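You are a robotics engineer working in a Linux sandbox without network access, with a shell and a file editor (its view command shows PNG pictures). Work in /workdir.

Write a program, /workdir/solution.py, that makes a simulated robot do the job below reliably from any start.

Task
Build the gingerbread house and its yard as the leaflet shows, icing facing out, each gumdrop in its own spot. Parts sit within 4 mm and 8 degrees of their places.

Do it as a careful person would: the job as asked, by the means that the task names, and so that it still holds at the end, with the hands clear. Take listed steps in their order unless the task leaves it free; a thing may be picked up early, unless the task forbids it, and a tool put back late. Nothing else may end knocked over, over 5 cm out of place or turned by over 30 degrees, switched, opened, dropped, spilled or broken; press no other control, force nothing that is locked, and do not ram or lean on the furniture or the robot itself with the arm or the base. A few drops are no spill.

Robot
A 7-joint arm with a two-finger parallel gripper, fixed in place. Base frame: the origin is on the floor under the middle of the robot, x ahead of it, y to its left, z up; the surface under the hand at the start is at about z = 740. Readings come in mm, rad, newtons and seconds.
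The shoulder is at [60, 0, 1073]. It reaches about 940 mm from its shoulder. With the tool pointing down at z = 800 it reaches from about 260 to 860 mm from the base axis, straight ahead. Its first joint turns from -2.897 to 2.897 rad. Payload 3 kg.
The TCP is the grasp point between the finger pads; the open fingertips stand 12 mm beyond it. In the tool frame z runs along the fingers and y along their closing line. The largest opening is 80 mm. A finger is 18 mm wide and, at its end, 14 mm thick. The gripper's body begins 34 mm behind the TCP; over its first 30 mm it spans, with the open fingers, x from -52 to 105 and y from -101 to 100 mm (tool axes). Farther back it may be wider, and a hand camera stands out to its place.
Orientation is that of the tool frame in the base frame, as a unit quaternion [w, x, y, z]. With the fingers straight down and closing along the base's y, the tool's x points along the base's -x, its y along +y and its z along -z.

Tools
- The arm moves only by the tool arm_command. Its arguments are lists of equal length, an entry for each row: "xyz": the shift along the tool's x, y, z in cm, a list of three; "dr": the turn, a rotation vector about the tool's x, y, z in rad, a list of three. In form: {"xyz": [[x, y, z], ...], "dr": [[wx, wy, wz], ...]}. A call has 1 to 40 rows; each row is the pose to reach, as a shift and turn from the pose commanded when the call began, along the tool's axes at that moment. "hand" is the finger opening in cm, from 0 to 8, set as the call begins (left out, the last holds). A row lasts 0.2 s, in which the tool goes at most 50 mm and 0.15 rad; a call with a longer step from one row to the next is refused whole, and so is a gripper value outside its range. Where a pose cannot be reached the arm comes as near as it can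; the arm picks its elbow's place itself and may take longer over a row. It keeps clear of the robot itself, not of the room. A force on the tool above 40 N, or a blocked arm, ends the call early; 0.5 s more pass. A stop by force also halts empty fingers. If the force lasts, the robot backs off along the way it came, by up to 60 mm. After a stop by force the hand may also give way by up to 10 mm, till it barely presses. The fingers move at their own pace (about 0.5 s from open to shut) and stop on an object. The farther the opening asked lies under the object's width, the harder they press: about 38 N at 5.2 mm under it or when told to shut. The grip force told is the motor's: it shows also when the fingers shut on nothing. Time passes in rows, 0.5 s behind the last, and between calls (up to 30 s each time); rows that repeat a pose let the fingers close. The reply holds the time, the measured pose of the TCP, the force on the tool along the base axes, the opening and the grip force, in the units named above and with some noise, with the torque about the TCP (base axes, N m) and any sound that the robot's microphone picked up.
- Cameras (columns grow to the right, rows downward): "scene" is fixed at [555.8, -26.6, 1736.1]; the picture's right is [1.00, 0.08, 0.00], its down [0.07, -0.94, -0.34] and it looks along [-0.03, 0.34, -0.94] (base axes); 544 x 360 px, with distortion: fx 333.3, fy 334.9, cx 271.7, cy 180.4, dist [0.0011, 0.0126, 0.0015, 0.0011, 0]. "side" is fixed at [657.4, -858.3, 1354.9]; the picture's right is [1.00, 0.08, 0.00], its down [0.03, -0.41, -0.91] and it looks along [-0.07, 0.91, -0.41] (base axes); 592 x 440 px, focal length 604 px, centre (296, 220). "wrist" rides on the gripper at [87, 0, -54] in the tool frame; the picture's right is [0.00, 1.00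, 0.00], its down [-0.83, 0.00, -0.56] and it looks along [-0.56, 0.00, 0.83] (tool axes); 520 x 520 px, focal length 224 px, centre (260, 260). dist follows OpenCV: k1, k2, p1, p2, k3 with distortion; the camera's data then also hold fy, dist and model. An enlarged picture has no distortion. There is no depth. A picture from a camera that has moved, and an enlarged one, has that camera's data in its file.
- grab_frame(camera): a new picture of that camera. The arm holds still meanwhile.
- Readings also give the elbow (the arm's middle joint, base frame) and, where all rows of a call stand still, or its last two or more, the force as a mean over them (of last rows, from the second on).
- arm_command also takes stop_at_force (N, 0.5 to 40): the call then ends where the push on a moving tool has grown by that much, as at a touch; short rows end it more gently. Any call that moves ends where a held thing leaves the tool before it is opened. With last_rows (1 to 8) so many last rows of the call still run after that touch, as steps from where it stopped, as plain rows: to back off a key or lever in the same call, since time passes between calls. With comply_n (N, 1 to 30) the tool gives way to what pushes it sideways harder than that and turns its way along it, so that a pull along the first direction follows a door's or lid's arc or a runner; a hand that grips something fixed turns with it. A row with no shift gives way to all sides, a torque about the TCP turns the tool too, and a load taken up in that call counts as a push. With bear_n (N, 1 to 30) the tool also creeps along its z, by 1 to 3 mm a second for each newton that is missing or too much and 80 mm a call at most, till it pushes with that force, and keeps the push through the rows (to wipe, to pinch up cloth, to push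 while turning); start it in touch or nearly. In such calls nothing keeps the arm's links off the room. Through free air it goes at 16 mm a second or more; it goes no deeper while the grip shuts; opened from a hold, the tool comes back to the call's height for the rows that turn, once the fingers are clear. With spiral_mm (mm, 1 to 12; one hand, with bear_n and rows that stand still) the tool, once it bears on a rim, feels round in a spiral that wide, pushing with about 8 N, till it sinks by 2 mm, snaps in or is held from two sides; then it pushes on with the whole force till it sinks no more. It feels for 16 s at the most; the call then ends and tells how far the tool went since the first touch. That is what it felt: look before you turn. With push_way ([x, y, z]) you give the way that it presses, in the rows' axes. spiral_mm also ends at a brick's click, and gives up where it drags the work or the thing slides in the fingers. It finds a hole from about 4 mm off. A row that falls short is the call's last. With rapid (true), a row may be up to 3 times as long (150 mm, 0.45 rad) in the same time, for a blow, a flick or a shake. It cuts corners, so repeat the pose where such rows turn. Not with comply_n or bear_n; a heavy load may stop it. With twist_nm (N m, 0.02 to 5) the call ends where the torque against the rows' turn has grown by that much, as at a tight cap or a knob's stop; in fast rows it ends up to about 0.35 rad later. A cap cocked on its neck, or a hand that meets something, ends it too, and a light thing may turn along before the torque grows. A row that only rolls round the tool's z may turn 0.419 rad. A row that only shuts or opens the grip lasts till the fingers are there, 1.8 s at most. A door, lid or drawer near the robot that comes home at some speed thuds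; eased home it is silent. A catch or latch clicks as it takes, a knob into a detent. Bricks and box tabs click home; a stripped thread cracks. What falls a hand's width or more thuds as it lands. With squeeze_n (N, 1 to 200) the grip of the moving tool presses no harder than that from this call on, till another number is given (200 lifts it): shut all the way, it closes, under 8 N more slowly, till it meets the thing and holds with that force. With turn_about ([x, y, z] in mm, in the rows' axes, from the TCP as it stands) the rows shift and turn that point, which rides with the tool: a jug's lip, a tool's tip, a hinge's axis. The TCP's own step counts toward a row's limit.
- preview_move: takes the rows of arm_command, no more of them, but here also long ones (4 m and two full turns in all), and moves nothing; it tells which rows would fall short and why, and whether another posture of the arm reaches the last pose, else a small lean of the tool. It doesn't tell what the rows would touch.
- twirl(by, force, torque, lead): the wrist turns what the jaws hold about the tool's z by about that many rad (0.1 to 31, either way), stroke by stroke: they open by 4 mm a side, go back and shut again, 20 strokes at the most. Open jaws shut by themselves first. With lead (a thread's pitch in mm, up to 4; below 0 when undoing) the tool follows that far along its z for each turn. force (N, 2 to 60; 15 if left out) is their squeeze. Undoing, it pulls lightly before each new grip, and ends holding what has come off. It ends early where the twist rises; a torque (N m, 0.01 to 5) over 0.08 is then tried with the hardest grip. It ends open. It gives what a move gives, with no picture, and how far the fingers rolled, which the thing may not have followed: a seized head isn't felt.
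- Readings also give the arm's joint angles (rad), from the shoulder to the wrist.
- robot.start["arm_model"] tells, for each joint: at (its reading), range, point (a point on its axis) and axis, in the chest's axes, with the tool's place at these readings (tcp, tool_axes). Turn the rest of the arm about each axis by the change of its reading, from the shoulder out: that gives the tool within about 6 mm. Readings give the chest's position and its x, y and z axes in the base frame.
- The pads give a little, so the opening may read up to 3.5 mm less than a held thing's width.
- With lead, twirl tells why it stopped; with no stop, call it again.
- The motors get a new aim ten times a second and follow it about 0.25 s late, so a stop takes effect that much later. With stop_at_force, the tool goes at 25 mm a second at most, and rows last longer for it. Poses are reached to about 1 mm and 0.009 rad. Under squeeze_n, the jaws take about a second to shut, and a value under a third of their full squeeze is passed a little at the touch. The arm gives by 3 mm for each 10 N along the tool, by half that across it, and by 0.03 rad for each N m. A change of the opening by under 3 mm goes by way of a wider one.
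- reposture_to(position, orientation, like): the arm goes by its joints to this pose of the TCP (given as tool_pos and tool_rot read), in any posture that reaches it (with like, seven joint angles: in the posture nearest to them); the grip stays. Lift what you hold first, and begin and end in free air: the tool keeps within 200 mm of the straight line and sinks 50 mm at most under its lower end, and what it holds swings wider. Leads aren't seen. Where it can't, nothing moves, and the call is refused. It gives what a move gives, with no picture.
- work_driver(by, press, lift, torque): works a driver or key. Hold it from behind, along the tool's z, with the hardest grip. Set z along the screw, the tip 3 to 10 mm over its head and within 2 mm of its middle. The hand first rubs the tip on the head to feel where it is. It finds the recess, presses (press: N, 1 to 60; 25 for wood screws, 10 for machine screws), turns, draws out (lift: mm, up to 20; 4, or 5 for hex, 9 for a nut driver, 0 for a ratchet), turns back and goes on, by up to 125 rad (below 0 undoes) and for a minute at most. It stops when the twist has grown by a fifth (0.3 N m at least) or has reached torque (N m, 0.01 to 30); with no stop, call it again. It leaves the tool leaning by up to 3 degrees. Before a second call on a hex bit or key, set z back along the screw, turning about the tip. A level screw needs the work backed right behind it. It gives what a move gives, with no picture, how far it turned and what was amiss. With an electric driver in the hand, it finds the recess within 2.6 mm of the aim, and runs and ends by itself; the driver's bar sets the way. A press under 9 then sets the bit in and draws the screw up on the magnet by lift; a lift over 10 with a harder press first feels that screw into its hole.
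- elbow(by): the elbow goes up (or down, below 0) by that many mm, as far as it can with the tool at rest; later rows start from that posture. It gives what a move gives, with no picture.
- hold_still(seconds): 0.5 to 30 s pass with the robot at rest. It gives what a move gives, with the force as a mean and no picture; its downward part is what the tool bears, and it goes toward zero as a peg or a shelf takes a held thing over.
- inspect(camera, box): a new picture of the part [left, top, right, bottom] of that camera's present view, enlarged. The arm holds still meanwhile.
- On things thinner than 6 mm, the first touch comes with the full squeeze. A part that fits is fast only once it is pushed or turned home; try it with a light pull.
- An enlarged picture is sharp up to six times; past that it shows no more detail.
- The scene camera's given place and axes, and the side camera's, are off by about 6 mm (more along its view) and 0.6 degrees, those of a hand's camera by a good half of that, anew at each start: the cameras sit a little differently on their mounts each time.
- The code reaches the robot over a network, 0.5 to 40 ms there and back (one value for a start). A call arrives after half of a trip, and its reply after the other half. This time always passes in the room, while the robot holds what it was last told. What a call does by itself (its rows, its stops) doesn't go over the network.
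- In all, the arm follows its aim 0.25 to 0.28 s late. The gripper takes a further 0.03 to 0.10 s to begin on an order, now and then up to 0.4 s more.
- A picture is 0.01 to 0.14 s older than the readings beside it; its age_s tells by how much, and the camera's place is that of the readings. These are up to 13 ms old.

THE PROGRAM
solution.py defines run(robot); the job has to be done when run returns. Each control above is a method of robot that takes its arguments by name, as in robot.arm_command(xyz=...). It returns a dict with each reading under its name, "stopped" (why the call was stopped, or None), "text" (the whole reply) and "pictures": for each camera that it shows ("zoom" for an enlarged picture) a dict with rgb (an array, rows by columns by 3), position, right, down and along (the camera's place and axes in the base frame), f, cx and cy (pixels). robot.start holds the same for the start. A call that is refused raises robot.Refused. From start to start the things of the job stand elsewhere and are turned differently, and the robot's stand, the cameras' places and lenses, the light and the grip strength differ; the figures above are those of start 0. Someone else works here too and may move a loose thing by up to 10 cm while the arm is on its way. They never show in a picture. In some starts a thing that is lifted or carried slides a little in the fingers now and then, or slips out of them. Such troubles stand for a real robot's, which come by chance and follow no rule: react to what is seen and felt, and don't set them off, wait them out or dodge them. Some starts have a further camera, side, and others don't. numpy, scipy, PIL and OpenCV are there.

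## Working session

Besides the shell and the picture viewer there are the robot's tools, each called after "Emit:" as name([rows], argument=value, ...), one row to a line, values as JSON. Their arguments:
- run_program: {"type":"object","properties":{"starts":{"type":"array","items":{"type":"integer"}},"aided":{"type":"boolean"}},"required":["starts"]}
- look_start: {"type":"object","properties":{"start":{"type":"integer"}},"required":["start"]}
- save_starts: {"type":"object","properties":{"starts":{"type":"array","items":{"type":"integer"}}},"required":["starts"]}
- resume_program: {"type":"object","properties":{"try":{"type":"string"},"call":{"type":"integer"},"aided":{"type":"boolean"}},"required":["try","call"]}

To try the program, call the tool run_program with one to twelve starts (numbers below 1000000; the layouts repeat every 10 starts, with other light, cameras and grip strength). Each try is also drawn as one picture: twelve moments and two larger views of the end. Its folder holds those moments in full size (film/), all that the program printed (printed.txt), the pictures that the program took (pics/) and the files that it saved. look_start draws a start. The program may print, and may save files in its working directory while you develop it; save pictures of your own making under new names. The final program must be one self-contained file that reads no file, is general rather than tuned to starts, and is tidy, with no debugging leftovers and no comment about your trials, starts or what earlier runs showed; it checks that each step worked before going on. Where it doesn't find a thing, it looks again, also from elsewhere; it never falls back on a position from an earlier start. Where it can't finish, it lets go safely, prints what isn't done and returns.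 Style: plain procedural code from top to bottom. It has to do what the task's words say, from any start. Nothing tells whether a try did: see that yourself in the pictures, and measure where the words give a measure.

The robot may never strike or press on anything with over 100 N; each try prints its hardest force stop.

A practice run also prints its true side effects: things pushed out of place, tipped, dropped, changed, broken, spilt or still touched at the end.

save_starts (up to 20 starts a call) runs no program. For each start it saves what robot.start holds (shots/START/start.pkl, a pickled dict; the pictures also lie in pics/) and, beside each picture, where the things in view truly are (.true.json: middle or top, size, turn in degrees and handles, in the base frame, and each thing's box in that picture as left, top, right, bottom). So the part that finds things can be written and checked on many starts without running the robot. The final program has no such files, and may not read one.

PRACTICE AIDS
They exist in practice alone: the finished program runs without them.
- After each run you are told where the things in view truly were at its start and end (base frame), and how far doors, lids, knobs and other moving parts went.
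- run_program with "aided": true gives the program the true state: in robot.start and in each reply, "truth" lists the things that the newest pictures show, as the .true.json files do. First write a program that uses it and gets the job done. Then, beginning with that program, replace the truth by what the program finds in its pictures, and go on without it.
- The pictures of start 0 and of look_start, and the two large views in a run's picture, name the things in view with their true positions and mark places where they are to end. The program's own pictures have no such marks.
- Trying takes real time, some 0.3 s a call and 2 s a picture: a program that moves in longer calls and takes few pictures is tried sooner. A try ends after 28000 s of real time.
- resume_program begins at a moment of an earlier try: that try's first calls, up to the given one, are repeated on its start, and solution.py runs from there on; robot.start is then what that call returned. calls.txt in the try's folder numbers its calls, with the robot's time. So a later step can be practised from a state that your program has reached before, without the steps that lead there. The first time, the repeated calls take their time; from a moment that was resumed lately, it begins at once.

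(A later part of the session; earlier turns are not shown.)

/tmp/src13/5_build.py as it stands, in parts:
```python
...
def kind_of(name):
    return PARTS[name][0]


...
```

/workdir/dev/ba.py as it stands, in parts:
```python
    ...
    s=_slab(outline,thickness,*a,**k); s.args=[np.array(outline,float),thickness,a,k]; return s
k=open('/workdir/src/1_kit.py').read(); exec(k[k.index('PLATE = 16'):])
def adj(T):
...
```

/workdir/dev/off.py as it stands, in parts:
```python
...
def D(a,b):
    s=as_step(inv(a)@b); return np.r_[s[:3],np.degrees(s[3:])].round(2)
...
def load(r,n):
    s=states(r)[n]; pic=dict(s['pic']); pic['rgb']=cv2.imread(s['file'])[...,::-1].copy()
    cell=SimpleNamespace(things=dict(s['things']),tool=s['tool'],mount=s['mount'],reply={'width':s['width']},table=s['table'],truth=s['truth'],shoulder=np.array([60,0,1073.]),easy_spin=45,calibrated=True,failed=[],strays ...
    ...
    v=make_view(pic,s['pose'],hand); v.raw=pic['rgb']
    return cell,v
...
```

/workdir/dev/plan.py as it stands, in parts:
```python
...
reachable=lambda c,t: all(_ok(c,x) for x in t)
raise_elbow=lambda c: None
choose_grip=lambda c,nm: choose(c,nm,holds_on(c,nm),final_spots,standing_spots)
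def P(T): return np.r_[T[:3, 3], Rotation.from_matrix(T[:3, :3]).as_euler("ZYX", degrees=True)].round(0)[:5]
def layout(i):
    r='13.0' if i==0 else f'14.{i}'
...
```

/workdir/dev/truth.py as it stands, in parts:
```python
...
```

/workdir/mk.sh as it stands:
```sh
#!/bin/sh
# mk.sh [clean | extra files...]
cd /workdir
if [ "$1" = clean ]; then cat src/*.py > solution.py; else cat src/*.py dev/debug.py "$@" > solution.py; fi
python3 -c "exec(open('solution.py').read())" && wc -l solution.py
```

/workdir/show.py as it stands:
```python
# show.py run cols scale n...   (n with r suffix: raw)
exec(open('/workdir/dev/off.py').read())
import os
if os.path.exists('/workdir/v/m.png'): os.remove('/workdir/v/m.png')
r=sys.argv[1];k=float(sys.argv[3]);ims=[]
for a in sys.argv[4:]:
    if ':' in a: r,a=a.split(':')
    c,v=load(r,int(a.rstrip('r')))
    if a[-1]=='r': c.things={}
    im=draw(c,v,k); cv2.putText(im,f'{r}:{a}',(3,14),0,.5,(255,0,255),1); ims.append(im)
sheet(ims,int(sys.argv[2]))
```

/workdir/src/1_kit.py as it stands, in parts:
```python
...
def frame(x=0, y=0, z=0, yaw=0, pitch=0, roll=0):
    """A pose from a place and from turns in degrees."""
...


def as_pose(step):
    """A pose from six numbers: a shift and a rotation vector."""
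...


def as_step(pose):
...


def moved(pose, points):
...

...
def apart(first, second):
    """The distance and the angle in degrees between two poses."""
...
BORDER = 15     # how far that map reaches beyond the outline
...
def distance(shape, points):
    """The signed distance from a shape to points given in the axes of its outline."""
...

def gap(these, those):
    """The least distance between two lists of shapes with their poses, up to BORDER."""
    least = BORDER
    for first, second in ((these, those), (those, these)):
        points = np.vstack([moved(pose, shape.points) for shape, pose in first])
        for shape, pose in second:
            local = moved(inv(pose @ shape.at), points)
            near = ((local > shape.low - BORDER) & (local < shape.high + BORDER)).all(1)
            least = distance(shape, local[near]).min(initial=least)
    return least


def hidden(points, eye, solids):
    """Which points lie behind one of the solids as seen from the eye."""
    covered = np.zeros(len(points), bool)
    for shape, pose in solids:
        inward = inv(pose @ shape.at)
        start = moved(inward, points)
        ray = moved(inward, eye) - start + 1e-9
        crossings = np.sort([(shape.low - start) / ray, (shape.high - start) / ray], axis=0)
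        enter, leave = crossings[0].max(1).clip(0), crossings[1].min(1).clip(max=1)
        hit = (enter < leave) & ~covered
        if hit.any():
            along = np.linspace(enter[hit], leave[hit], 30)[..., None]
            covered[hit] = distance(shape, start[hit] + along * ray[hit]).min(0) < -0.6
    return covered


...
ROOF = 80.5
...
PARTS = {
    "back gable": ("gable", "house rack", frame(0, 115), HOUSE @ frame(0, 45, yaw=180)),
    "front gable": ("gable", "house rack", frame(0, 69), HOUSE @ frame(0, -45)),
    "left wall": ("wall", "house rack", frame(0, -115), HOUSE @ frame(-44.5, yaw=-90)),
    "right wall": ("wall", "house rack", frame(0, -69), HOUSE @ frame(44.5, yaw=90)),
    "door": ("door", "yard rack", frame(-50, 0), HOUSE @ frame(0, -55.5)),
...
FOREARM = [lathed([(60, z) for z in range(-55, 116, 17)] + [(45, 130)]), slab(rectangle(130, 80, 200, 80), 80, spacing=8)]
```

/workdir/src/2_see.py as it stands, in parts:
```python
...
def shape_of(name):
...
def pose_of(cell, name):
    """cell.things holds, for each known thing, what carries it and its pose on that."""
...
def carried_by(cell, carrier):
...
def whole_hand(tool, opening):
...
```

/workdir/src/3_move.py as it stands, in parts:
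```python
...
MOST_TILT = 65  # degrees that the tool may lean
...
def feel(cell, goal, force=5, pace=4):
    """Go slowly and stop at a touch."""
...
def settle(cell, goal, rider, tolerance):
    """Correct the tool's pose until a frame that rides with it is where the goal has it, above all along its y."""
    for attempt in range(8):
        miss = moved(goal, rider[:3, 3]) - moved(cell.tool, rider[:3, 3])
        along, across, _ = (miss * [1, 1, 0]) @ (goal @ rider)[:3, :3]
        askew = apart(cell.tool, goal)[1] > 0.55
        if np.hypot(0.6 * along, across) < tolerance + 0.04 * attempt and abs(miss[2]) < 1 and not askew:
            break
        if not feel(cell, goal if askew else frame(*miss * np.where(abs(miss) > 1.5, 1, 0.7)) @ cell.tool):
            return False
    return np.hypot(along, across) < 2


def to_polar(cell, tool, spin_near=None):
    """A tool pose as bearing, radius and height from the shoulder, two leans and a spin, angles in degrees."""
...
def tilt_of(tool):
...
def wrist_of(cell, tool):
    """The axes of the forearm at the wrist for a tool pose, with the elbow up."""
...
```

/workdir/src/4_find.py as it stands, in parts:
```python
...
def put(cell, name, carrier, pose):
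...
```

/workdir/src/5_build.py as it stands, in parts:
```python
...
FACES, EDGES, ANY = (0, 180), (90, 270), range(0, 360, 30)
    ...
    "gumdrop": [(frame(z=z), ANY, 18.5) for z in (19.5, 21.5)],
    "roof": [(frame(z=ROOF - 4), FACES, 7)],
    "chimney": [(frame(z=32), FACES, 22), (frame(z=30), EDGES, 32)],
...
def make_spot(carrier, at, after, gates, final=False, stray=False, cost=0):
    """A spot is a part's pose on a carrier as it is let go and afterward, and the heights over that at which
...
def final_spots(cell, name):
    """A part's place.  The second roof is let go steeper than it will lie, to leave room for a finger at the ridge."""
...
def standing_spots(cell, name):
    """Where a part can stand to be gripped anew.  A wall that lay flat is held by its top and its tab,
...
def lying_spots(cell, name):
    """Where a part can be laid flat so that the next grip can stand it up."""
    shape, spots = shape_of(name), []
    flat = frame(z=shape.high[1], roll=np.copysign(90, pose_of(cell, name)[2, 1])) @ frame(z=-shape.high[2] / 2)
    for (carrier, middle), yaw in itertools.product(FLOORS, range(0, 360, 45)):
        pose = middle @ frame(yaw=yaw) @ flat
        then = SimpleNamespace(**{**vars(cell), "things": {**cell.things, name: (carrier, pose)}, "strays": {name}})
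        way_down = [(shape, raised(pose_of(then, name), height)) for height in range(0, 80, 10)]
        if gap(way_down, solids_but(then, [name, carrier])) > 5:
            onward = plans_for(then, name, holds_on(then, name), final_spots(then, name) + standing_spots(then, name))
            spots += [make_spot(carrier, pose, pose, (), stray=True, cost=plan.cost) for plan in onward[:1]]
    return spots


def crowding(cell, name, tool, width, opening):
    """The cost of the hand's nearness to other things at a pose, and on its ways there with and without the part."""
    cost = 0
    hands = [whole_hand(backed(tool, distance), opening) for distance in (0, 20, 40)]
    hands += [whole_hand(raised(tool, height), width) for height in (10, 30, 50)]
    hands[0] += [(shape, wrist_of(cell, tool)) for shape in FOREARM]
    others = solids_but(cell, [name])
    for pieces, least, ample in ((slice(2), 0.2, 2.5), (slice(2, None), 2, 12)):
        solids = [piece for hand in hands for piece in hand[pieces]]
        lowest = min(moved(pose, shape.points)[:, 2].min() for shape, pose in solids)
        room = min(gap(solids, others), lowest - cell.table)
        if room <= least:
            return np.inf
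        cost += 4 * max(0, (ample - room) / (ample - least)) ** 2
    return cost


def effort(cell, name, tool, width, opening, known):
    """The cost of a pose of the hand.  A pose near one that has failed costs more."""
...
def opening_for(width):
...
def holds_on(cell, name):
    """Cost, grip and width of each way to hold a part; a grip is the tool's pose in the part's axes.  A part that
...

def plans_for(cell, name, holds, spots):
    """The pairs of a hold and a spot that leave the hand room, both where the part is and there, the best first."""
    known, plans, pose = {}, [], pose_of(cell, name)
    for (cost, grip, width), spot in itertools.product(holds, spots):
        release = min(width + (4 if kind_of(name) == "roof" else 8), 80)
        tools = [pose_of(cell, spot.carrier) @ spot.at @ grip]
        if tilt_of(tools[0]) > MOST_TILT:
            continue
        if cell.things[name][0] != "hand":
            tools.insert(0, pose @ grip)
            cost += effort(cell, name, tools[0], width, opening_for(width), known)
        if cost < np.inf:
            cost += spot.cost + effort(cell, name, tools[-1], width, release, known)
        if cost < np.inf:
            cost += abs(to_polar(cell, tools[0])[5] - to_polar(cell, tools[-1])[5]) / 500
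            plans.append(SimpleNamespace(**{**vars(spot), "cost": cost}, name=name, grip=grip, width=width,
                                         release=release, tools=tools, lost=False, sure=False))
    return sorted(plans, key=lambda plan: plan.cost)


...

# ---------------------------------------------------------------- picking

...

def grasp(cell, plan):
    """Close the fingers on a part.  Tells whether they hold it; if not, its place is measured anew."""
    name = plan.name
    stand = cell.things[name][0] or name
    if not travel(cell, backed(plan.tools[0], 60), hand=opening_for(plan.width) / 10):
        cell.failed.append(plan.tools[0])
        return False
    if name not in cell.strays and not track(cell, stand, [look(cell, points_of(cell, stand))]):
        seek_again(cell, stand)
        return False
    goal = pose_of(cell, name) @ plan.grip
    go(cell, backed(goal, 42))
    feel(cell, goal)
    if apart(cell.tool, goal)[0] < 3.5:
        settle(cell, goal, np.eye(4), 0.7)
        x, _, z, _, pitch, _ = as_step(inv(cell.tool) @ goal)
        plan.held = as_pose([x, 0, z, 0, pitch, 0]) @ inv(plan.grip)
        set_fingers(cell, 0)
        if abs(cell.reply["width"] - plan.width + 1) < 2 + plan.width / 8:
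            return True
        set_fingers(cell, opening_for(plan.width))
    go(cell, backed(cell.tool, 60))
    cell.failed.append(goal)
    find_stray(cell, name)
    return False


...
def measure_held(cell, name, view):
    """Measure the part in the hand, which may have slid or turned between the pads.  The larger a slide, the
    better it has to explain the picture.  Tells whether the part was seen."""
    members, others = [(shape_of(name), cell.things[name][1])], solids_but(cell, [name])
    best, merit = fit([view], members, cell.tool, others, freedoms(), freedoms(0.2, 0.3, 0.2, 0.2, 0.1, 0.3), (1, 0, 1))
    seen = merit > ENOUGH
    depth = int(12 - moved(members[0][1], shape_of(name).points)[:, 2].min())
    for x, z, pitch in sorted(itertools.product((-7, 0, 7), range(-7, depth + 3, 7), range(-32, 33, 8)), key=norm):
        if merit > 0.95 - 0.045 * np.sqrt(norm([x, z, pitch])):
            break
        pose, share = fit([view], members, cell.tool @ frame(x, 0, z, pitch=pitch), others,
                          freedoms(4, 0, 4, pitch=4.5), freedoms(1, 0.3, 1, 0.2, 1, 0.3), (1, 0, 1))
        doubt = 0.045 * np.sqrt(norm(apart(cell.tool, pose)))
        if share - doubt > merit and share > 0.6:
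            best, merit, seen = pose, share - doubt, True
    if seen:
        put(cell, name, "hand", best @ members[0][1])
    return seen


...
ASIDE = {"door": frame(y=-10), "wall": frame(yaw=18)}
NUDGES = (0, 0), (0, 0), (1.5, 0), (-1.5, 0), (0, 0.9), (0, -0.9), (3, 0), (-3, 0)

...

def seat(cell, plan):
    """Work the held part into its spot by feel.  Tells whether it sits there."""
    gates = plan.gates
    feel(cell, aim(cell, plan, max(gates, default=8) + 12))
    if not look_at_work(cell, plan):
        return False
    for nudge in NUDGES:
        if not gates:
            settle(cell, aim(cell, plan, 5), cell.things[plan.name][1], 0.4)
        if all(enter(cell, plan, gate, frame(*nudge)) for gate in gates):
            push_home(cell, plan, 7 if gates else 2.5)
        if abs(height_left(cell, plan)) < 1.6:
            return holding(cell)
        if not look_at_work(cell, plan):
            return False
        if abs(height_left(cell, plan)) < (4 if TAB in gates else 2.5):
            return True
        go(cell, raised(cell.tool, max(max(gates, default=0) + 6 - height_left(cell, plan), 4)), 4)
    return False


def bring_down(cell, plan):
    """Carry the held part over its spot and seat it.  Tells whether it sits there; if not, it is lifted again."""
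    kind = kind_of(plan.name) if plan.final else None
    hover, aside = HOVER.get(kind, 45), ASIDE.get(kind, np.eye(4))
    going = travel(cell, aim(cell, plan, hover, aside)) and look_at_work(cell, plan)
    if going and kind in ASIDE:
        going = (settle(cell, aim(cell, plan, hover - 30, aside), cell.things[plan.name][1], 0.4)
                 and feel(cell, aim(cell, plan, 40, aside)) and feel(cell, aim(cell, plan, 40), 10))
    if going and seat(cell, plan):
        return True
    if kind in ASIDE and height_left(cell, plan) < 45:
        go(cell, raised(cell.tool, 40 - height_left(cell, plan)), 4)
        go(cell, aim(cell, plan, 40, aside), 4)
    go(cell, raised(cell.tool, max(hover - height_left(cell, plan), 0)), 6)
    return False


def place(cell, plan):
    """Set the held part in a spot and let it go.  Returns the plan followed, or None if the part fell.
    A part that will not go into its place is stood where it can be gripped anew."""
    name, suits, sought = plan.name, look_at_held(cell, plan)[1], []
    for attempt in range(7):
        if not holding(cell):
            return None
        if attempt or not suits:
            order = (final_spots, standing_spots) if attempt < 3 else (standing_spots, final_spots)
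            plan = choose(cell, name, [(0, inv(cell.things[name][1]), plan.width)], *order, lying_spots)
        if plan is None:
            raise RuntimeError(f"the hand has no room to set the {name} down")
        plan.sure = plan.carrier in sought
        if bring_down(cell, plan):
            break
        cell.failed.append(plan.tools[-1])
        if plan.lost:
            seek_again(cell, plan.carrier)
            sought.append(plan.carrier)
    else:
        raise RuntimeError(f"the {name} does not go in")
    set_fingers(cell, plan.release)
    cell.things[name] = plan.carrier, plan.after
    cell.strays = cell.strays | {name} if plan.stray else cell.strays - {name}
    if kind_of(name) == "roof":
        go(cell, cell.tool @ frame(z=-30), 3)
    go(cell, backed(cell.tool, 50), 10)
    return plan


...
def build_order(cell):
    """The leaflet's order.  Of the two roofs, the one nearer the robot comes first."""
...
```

```bash
cd /workdir && python3 lg.py 22.39 184 212 | grep -v "fit board"| cut -c1-130; echo; python3 lg.py 22.31 462 490 | grep -E "STOP|INHAND" | cut -c1-130; echo; python3 lg.py 22.37 238 275 | grep -E "STOP|INHAND|choose" | cut -c1-130; echo; python3 lg.py 22.32 200 216 | grep -v "fit gumdrop.*share 0.[0-4]" | cut -c1-130 | head -14
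```

```text
184 . 10 [779.4 114.6 835.1] F [-0.1 0.1 0.5] w 29.6 T[0.1 0.2 1.4] 1
184 >place door 
185 INHAND [1.69 -0.15 -1.43 -0.38 -1.93 -0.33] best share 0.78 fits 106
186 . 34 [572.9 252.4 909.4] F [-0.2 1.1 1.1] w 29.6 T[-0.2 -0.2 -0.8] 2
187 INHAND [-0.08 -0.06 0.11 -0.14 0.02 -0.13] best share 0.85 fits 7
191 <settle True [0.55 0.22 -0.35 -0.29 -0.05 -0.14] n=3
192 . 18 [573.6 253.1 813.6] F [-0.1 -1.0 -0.2] w 29.3 {s5} T[-0.2 -0.6 -2.9] 1
193 . 4 [568.1 244.9 813.2] F [-0.7 0.7 -0.1] w 29.3 {s10} T[0.3 -0.5 -3.5] 1
194 . 6 [568.1 244.6 795.6] F [-0.8 0.2 0.2] w 29.3 {s5} T[0.5 -0.7 -2.9] 1
197 . 3 [569.1 244.7 788.2] F [-0.4 -0.2 -0.2] w 29.3 {s5} T[-0.1 0.2 -3.5] 0
203 <settle True [-0.4 -0.13 -0.18 -0.35 0.16 -0.22] n=6
204 . 5 [568.9 245.0 785.5] F [-0.5 -0.4 0.3] w 29.3 {s5} STOP 3 T[0.1 -0.5 -3.8] 0 
207 . 3 [569.6 245.4 788.4] F [-0.2 -0.7 0.2] w 29.3 T[-0.4 -0.3 -3.7] 0
208 . 2 [568.6 245.7 789.0] F [-0.4 0.9 -0.3] w 29.3 {s5} T[0.2 0.5 -3.3] 1
209 <settle True [0.08 -0.12 0.22 -0.17 -0.09 0.21] n=1
210 . 5 [567.9 244.5 778.1] F [1.0 0.6 -0.8] w 29.3 {s5} T[-0.2 -0.1 -3.4] 0
211 . 7 [568.0 244.5 777.9] F [-0.6 -0.5 1.7] w 29.3 {s7} STOP 5 T[-0.2 -0. -3.2] 1 
212 . 7 [568.0 244.6 777.9] F [-0.9 -0.4 1.5] w 29.3 {s7} STOP 4 T[-0.2 0.1 -3.2] 1 

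463 INHAND [0.08 -0.02 0.06 -0.05 -0.02 0.15] best share 0.8 fits 56
470 . 5 [357.6 385.1 781.7] F [-0.4 0.0 1.3] w 59.8 {s5} STOP 5 T[-0. 0.2 -0.6] 2 
471 . 5 [357.6 385.0 781.6] F [0.2 -0.6 2.1] w 59.8 {s9} STOP 4 T[0.1 0.1 -0.5] 2 
472 INHAND [0.05 0.03 -0.09 0.02 0.01 0.06] best share 0.78 fits 32
477 . 4 [357.5 385.0 781.9] F [-0.5 0.8 0.7] w 59.8 {s5} STOP 4 T[0.1 0.1 -0.9] 2 
478 . 5 [357.5 385.0 781.9] F [-0.1 0.2 -0.1] w 59.8 {s9} STOP 4 T[0.1 0.1 -0.9] 2 
479 INHAND [0. -0.03 -0.04 0.03 0.01 0.01] best share 0.77 fits 32
488 . 4 [356.9 386.9 783.4] F [0.3 -0.2 1.4] w 59.8 {s5} STOP 3 T[0.2 0.5 -0.4] 2 
489 INHAND [-0.06 0.01 0.05 -0.09 -0.01 0.08] best share 0.82 fits 21

239 INHAND [0.06 0.07 0.02 0.16 0.01 0.13] best share 0.97 fits 2
241 . 9 [126.7 552.6 811.5] F [0.1 0.6 0.6] w 17.1 {s5} STOP 4 
242 INHAND [0.2 0.04 -0.11 0.06 0.03 0.05] best share 0.97 fits 2
244 . 9 [125.9 552.9 810.9] F [0.3 -0.2 -0.2] w 17.1 {s5} STOP 3 
245 INHAND [0.09 0. -0.07 0.02 0.02 0.02] best share 0.98 fits 2
248 . 10 [127.0 552.7 811.0] F [-0.3 -0.3 1.1] w 17.1 {s5} STOP 3 
249 INHAND [0.06 0.01 -0.04 -0.03 0.01 -0.02] best share 0.98 fits 2
261 . 5 [127.1 553.8 777.2] F [-0.1 -0.2 0.7] w 17.1 {s5} STOP 4 
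262 INHAND [-0.04 -0.02 0.01 -0.05 -0.01 -0.03] best share 0.94 fits 3
274 . 5 [125.6 552.4 773.4] F [0.7 -1.4 1.7] w 17.1 {s7} STOP 4 

200 fit board 7 [0.32 -0.07 -0.02] share 0.82 
200 fit gumdrop 1 [0.39 -0.23 -0.06 0.26 -0.03 0.02] share 0.88 
200 >pick green gumdrop
201 <choose green gumdrop cost 14.4 grip [0. 0. 21.5 0. -30. 180. ] board 30.0 True
202 . 34 [914.4 -70.8 822.5] F [-0.3 -0.5 0.4] w 33.0 {h3.25}
203 fit gumdrop 1 [0.25 -0.59 0. ] share 0.95 
204 . 2 [912.8 -70.1 805.7] F [1.1 0.2 -0.5] w 33.0
205 . 12 [911.6 -69.0 758.2] F [-0.1 0.1 -0.7] w 33.0 {s5}
206 . 4 [912.3 -69.2 818.0] F [-0.2 0.1 0.4] w 33.0
206 >find_stray green gumdrop
207 . 40 [780.6 -5.6 1032.3] F [-1.0 -0.3 -0.1] w 40.1 {h4}
208 . 5 [780.7 -1.0 1032.0] F [-0.8 0.0 -0.4] w 40.1 {h4} 
210 . 16 [778.0 -58.9 1031.6] F [0.1 0.3 0.3] w 40.1 {h4} 
212 . 15 [771.0 -116.7 1029.5] F [0.1 0.2 -0.1] w 40.1 {h4} 
```

```bash
cd /workdir && cat > dev/near.py <<'E'
exec(open('/workdir/dev/off.py').read())
for a in sys.argv[1:]:
    r,n=a.split(':');c,v=load(r,int(n));T=c.tool;o=[]
    for i,(sh,po) in enumerate(whole_hand(T,c.reply['width'])+[(s,wrist_of(c,T)) for s in FOREARM]):
        for nm in c.things:
            g=gap([(sh,po)],[(shape_of(nm),pose_of(c,nm))])
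            if g<15 and c.things[nm][0]!='hand': o.append((i,nm,round(g,1)))
    h=carried_by(c,'hand');print(a,o,D(pose_of(c,'board'),T),h and D(pose_of(c,'board')@PARTS[h[0]][3],pose_of(c,h[0])))
E
python3 dev/near.py 22.37:242 22.37:249 22.37:262 22.31:472 22.31:479 | sed 's/np.float64//g'; grep -E "^ *(230|231|451|177) .*<choose" runs/022_start3[179]/log.txt | cut -c1-170| sed 's/  */ /g'; python3 lg.py 22.39 213 262 | grep -E "STOP|INHAND|choose" | cut -c1-110|tail -8; python3 lg.py 22.31 490 499 | grep -E "STOP|INHAND|choose" | cut -c1-110;  python3 lg.py 22.35 119 122| cut -c1-120; python3 lg.py 22.43 444 447| cut -c1-120; python3 show.py 22.37 3 0.8 243 22.31:472 22.39:205
```

```text
22.37:242 [(0, 'front gable', (0.0))] [-116.33   -6.62   55.62 -166.19  -44.56  -29.49] [ 0.55  0.12 38.64  0.55 -0.02 59.95]
22.37:249 [(0, 'front gable', (-0.1))] [-115.96   -6.73   55.12 -166.58  -44.57  -30.1 ] [ 1.31 -0.01 38.41  0.09 -0.3  59.75]
22.37:262 [(0, 'board', (7.0)), (0, 'front gable', (12.1)), (1, 'board', (6.7)), (1, 'green gumdrop', (5.9)), (2, 'front gable', (12.8)), (3, 'left roof', (10.8))] [-116.22   -5.68   21.32 -166.72  -45.43  -29.42] [ 0.96  0.87  4.68 -0.14  0.23 60.26]
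22.31:472 [(0, 'board', (12.3)), (1, 'board', (12.1))] [ -84.68  -85.2    25.43 -123.31  122.74    9.07] [ 0.18  0.25  8.15 -0.05  0.05  0.16]
22.31:479 [(0, 'board', (12.6)), (1, 'board', (12.4))] [ -84.93  -85.28   25.73 -122.91  123.25    8.94] [-0.1   0.07  8.53 -0.18  0.05 -0.32]
runs/022_start31/log.txt: 177 <choose purple gumdrop cost 6.9 grip [ 0. 0. 19.5 -90. 10. 180. ] board -90.0 True
runs/022_start31/log.txt: 451 <choose left fence cost 3.3 grip [ 0. 0. 17. -90. 10. 180.] board 0.0 True
runs/022_start37/log.txt: 230 <choose yellow gumdrop cost 4.3 grip [ 0. 0. 21.5 -30. -20. 180. ] board 60.0 True
runs/022_start39/log.txt: 177 <choose door cost 4.7 grip [ 0. -7. 20. 90. -20. 180.] board 0.0 True
218 . 2 [568.2 247.0 787.2] F [-0.6 0.7 0.5] w 29.3 {s5} STOP 2 T[0.3 -0.3 -3.5] 1 
224 . 2 [569.3 244.4 786.5] F [-1.3 0.4 0.4] w 29.3 {s5} STOP 2 T[0.2 0.1 -3.8] 1 
231 . 7 [568.2 243.9 777.9] F [-0.7 0.1 1.3] w 29.3 {s7} STOP 4 T[0.3 -0.4 -3.2] 0 
232 . 7 [568.3 243.8 777.8] F [-2.1 1.0 0.8] w 29.3 {s7} STOP 4 T[0.5 -0.4 -3.1] 0 
233 . 7 [568.2 243.9 777.9] F [-1.0 2.1 0.6] w 29.3 {s7} STOP 4 T[0.3 -0.4 -3.2] 0 
238 . 2 [569.9 244.6 786.4] F [-0.6 -0.2 0.1] w 29.3 {s5} STOP 2 T[0.3 -0.8 -2.7] 1 
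251 . 5 [566.6 246.2 786.8] F [1.4 -0.5 1.3] w 29.3 {s5} STOP 2 T[0.6 0.1 -3.1] 1 
256 . 2 [571.1 242.8 787.1] F [-0.1 0.5 -1.2] w 29.3 {s5} STOP 2 T[0.3 -0.5 -3.4] 1 
494 . 5 [357.9 383.9 782.0] F [-0.5 -0.2 0.6] w 59.8 {s5} STOP 4 T[0.2 0.4 -1. ] 2 
496 . 7 [357.4 384.1 774.2] F [-0.4 -0.2 0.1] w 59.8 {s7} STOP 4 T[-0.1 -0. -1.2] 2 
119 . 2 [285.5 398.8 798.5] F [-0.8 0.6 0.6] w 20.6 {s5}
119 <settle True [-0.86 0.05 0.35 0.11 -0.04 0.07] n=0
120 . 3 [285.5 398.8 798.4] F [0.0 -0.7 0.5] w 6.5 {h0.0} 
121 . 10 [286.5 396.8 858.6] F [1.1 0.0 -0.2] w 6.5 T[0.8 0.5 -10.9] 1
121 >place right wall 
122 INHAND [0.1 0.03 11.77 0.27 -0.36 0.16] best share 0.9 fits 56
444 . 2 [815.3 13.1 824.5] F [-0.3 0.4 0.7] w 20.7 {s5}
444 <settle True [0.71 -0.08 -0.6 0.04 0.07 0.23] n=0
445 . 3 [815.2 13.1 824.4] F [-0.3 -0.3 0.4] w 6.4 {h0.0} 
446 . 10 [815.2 11.8 885.4] F [0.1 0.3 -0.1] w 6.3 T[-0.4 0.7 -13.8] 1
446 >place pointed tree 
447 INHAND [2.06 -0.23 13.89 -0.76 1.18 -0.33] best share 0.91 fits 56
```

View /workdir/v/m.png

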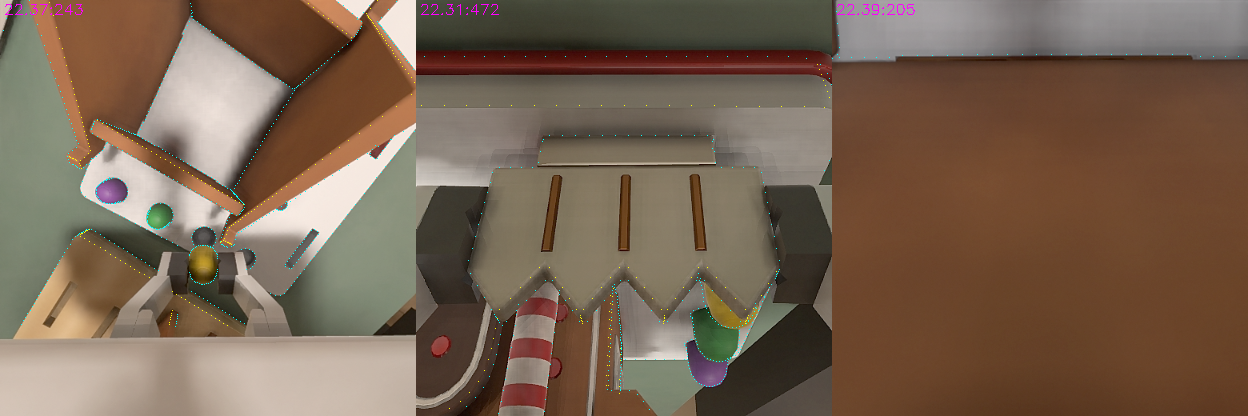

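```bash
cd /workdir && python3 - <<'E'
import glob,re,numpy as np
for d in sorted(glob.glob('runs/01[3467]_*')+glob.glob('runs/022_*')):
    nm='';o=[]
    for l in open(d+'/log.txt'):
        if '>pick' in l: nm=l.split('>pick ')[1].strip()[:12];k=0
        if 'INHAND' in l:
            v=np.array(l[l.index('[')+1:l.index(']')].split(),float);k+=1
            if np.hypot(v[0],v[2])>2.5 or abs(v[4])>3: o.append(f'{nm}#{k} x{v[0]:.0f} z{v[2]:.0f} p{v[4]:.0f}')
    if o: print(d[5:],'; '.join(o)[:260])
E
```

```text
013_start0 purple gumdr#1 x2 z-1 p-3; green gumdro#1 x3 z-1 p-5; yellow gumdr#1 x2 z-2 p-4
013_start1 purple gumdr#1 x2 z-2 p-6
014_start1 front gable#1 x-5 z21 p-3; front gable#2 x2 z10 p7; right wall#1 x2 z13 p-2; right wall#3 x-2 z4 p1; left roof#1 x3 z0 p-3
014_start3 door#2 x0 z11 p15; door#3 x-12 z4 p-16; door#4 x-0 z4 p-0
014_start4 left fence#3 x2 z-1 p-2
014_start6 door#2 x-2 z11 p27; door#3 x-8 z6 p-28
014_start8 left wall#2 x1 z-3 p-4; left wall#9 x-1 z3 p5; door#1 x1 z2 p0; purple gumdr#1 x0 z2 p3
014_start9 door#2 x-1 z12 p24; door#3 x-10 z3 p-22; door#6 x-1 z3 p-0
016_start8 door#2 x-0 z4 p0; left fence#1 x1 z-1 p-3; right fence#2 x0 z3 p-1
017_start10 left stick#2 x-2 z1 p4
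017_start12 right stick#1 x-2 z2 p-1
017_start15 right roof#2 x0 z3 p-0
017_start18 left wall#1 x0 z11 p-0; left wall#2 x-0 z5 p1; right wall#1 x0 z5 p-0
017_start2 yellow gumdr#1 x2 z-2 p-1
017_start6 right wall#1 x-0 z5 p-0; red gumdrop#2 x2 z-1 p-1
022_start30 right stick#2 x-0 z0 p3
022_start33 front gable#1 x2 z-1 p-3
022_start35 right wall#1 x0 z12 p-0
022_start43 pointed tree#1 x2 z14 p1
```

```bash
cd /workdir && python3 - <<'E'
s=open('src/5_build.py').read()
def rep(a,b):
    global s
    assert a in s,a
    s=s.replace(a,b)
rep('''        x, _, z, _, pitch, _ = as_step(inv(cell.tool) @ goal)
        plan.held = as_pose([x, 0, z, 0, pitch, 0]) @ inv(plan.grip)
''','''        plan.held = between_pads(inv(cell.tool) @ goal) @ inv(plan.grip)
''')
rep('''def grasp(cell''','''def between_pads(change):
    """The part of a change of pose, in the tool's axes, that the flat pads leave free."""
    return as_pose(as_step(change) * [1, 0, 1, 0, 1, 0])


def grasp(cell''')
rep('''        put(cell, name, "hand", best @ members[0][1])
''','''        cell.things[name] = "hand", between_pads(inv(cell.tool) @ best) @ cell.things[name][1]
''')
rep('''    feel(cell, goal)
    if apart(cell.tool, goal)[0] < 3.5:''','''    if feel(cell, goal) or apart(cell.tool, goal)[0] < 3.5:''')
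rep('''for distance in (0, 20, 40)]''','''for distance in range(0, 49, 8)]''')
rep('''for height in (10, 30, 50)]''','''for height in range(4, 53, 6)]''')
rep('''"roof": [(frame(z=ROOF - 4), FACES, 7)],''','''"roof": [(frame(z=ROOF - depth), FACES, 7) for depth in (16, 4)],''')
rep('frame(z=-30), 3)','frame(z=-32), 3)')
rep('NUDGES = (0, 0), (0, 0), (1.5, 0), (-1.5, 0), (0, 0.9), (0, -0.9), (3, 0), (-3, 0)',
    '''# shifts of the part that are tried in turn where it does not go in, a few at each attempt
NUDGES = [((0, 0), (0, 0), (0, 0.9), (0, -0.9)), ((0, 0), (1.5, 0), (-1.5, 0), (0, 1.7), (0, -1.7)),
          ((0, 0.5), (0, -0.5), (3, 0), (-3, 0))]''')
rep('def seat(cell, plan):','def seat(cell, plan, nudges):')
rep('for nudge in NUDGES:','for nudge in nudges:')
rep('def bring_down(cell, plan):','def bring_down(cell, plan, nudges):')
rep('if going and seat(cell, plan):','if going and seat(cell, plan, nudges):')
rep('if bring_down(cell, plan):','if bring_down(cell, plan, NUDGES[attempt % len(NUDGES)]):')
rep('if attempt < 3 else','if attempt < 4 else')
rep('for attempt in range(7):\n        if not holding','for attempt in range(8):\n        if not holding')
open('src/5_build.py','w').write(s)
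s=open('src/1_kit.py').read()
a=s.index('def gap');b=s.index('def hidden')
s=s[:a]+'''def gap(these, those):
    """The least distance between two lists of shapes with their poses, up to BORDER."""
    least = BORDER
    clouds = [[moved(pose, shape.points) for shape, pose in solids] for solids in (these, those)]
    for solids, own, other in ((these, *clouds), (those, *reversed(clouds))):
        points = near_to(np.vstack(other), np.vstack(own))
        for (shape, pose), cloud in zip(solids, own):
            near = near_to(points, cloud) if len(points) else ()
            if len(near):
                least = min(least, distance(shape, moved(inv(pose @ shape.at), near)).min())
    return least


'''+s[b:]
s=s.replace('''def gap(''','''def near_to(points, cloud):
    return points[((points > cloud.min(0) - BORDER) & (points < cloud.max(0) + BORDER)).all(1)]


def gap(''')
open('src/1_kit.py','w').write(s)
E
export OMP_NUM_THREADS=1; time (python3 dev/plan.py 0 1 2 3 4 > /tmp/pa.txt 2>&1 & python3 dev/plan.py 5 6 7 8 9 > /tmp/pb.txt 2>&1; wait); cat /tmp/pa.txt /tmp/pb.txt > /tmp/plan_after.txt; cat /tmp/plan_after.txt
cat > /tmp/t.py <<'E'
__name__='x'
exec(open('/workdir/dev/plan.py').read())
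print([len(s.points) for s,_ in whole_hand(np.eye(4),10)],[len(s.points) for s in FOREARM])
for i in range(10):
    c=layout(i);o=[]
    for nm in build_order(c):
        if 'roof' in nm: p=choose_grip(c,nm);o.append((P(p.grip)[2],round(p.cost)))
        c.things[nm]='board',PARTS[nm][3]; c.done.append(nm)
    print(i,*np.ravel(o),end=' | ')
E
python3 /tmp/t.py
```

```text
0 gaps 47 18 189 40 door 17 [0, -9, 20, 90, -30] | pointed t 27 [0, 0, 80, 0, -40] | left stic 8 [0, 0, 38, 60, -20] | right sti 9 [0, 0, 38, 30, -20]
1 gaps 45 56 140 24 
2 gaps 42 82 120 31 purple gu 13 [0, 0, 20, -30, -10] | green gum 14 [0, 0, 22, 0, -30] | pointed t 14 [0, 0, 80, 0, -30]
3 gaps 70 25 90 25 door 11 [0, -7, 20, 90, -20] | REST green gumdrop | right sti 8 [0, 0, 38, 30, -10]
4 gaps 65 38 59 36 
5 gaps 44 46 101 39 door 12 [0, -7, 20, 90, -20] | right sti 8 [0, 0, 38, 30, -10]
6 gaps 43 81 122 30 
7 gaps 33 63 80 43 left stic 8 [0, 0, 38, 30, -20]
8 gaps 58 41 43 26 REST purple gumdrop | purple gumdrop NONE | yellow gu 8 [0, 0, 20, -120, 10]
9 gaps 40 90 144 29 pointed t 9 [0, 0, 80, 0, -30]
[252, 252, 576, 236, 294, 396] [432, 256]
0 64.0 0.0 76.0 3.0 | 1 64.0 0.0 76.0 3.0 | 2 64.0 0.0 76.0 3.0 | 3 64.0 0.0 76.0 3.0 | 4 64.0 0.0 76.0 3.0 | 5 64.0 0.0 76.0 3.0 | 6 64.0 0.0 76.0 3.0 | 7 64.0 0.0 76.0 3.0 | 8 64.0 0.0 76.0 3.0 | 9 64.0 0.0 76.0 3.0 | 
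real	5m43.181s
user	11m9.409s
sys	0m0.239s
```

```bash
cd /workdir && python3 - <<'E'
s=open('src/5_build.py').read()
a=s.index('def plans_for');b=s.index('# ---------------------------------------------------------------- picking')
s=s[:a]+'''def make_plan(cell, name, hold, spot, known):
    """A hold and a spot, with the tool's poses where the part is taken and let go, and the whole cost."""
    cost, grip, width = hold
    release = min(width + (4 if kind_of(name) == "roof" else 8), 80)
    tools = [pose_of(cell, spot.carrier) @ spot.at @ grip]
    if tilt_of(tools[0]) > MOST_TILT:
        return None
    if cell.things[name][0] != "hand":
        tools.insert(0, pose_of(cell, name) @ grip)
        cost += effort(cell, name, tools[0], width, opening_for(width), known)
    if cost < np.inf:
        cost += effort(cell, name, tools[-1], width, release, known)
    if cost == np.inf:
        return None
    cost += spot.cost + abs(to_polar(cell, tools[0])[5] - to_polar(cell, tools[-1])[5]) / 500
    return SimpleNamespace(**{**vars(spot), "cost": cost}, name=name, grip=grip, width=width, release=release,
                           tools=tools, held=inv(grip), lost=False, sure=False)


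def plans_for(cell, name, holds, spots):
    """The plans that leave the hand room, the best first.  They are worked out only as far as they are asked for."""
    known, ready = {}, []
    for hold, spot in sorted(itertools.product(holds, spots), key=lambda pair: pair[0][0] + pair[1].cost):
        while ready and ready[0].cost <= hold[0] + spot.cost:
            yield ready.pop(0)
        plan = make_plan(cell, name, hold, spot, known)
        if plan:
            ready = sorted(ready + [plan], key=lambda each: each.cost)
    yield from ready


def choose(cell, name, holds, *kinds_of_spots):
    """The best plan that the arm can carry out, with the first kind of spots that has one, or None."""
    raise_elbow(cell)
    holds = list(holds)
    for spots in kinds_of_spots:
        for plan in itertools.islice(plans_for(cell, name, holds, spots(cell, name)), 40):
            if reachable(cell, plan.tools):
                return plan
    return None


'''+s[b:]
a='''            onward = plans_for(then, name, holds_on(then, name), final_spots(then, name) + standing_spots(then, name))
            spots += [make_spot(carrier, pose, pose, (), stray=True, cost=plan.cost) for plan in onward[:1]]
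'''
assert a in s
s=s.replace(a,'''            onward = final_spots(then, name) + standing_spots(then, name)
            plan = next(plans_for(then, name, holds_on(then, name), onward), None)
            if plan:
                spots.append(make_spot(carrier, pose, pose, (), stray=True, cost=plan.cost))
''')
open('src/5_build.py','w').write(s)
E
export OMP_NUM_THREADS=1; time (python3 dev/plan.py 0 1 2 3 4 > /tmp/pa.txt 2>&1 & python3 dev/plan.py 5 6 7 8 9 > /tmp/pb.txt 2>&1; wait); cat /tmp/pa.txt /tmp/pb.txt | diff - /tmp/plan_after.txt; python3 -m pyflakes --version; ./mk.sh
```

```text
1635 solution.py
real	3m19.729s
user	6m22.283s
sys	0m0.161s
python3.13: No module named pyflakes
```

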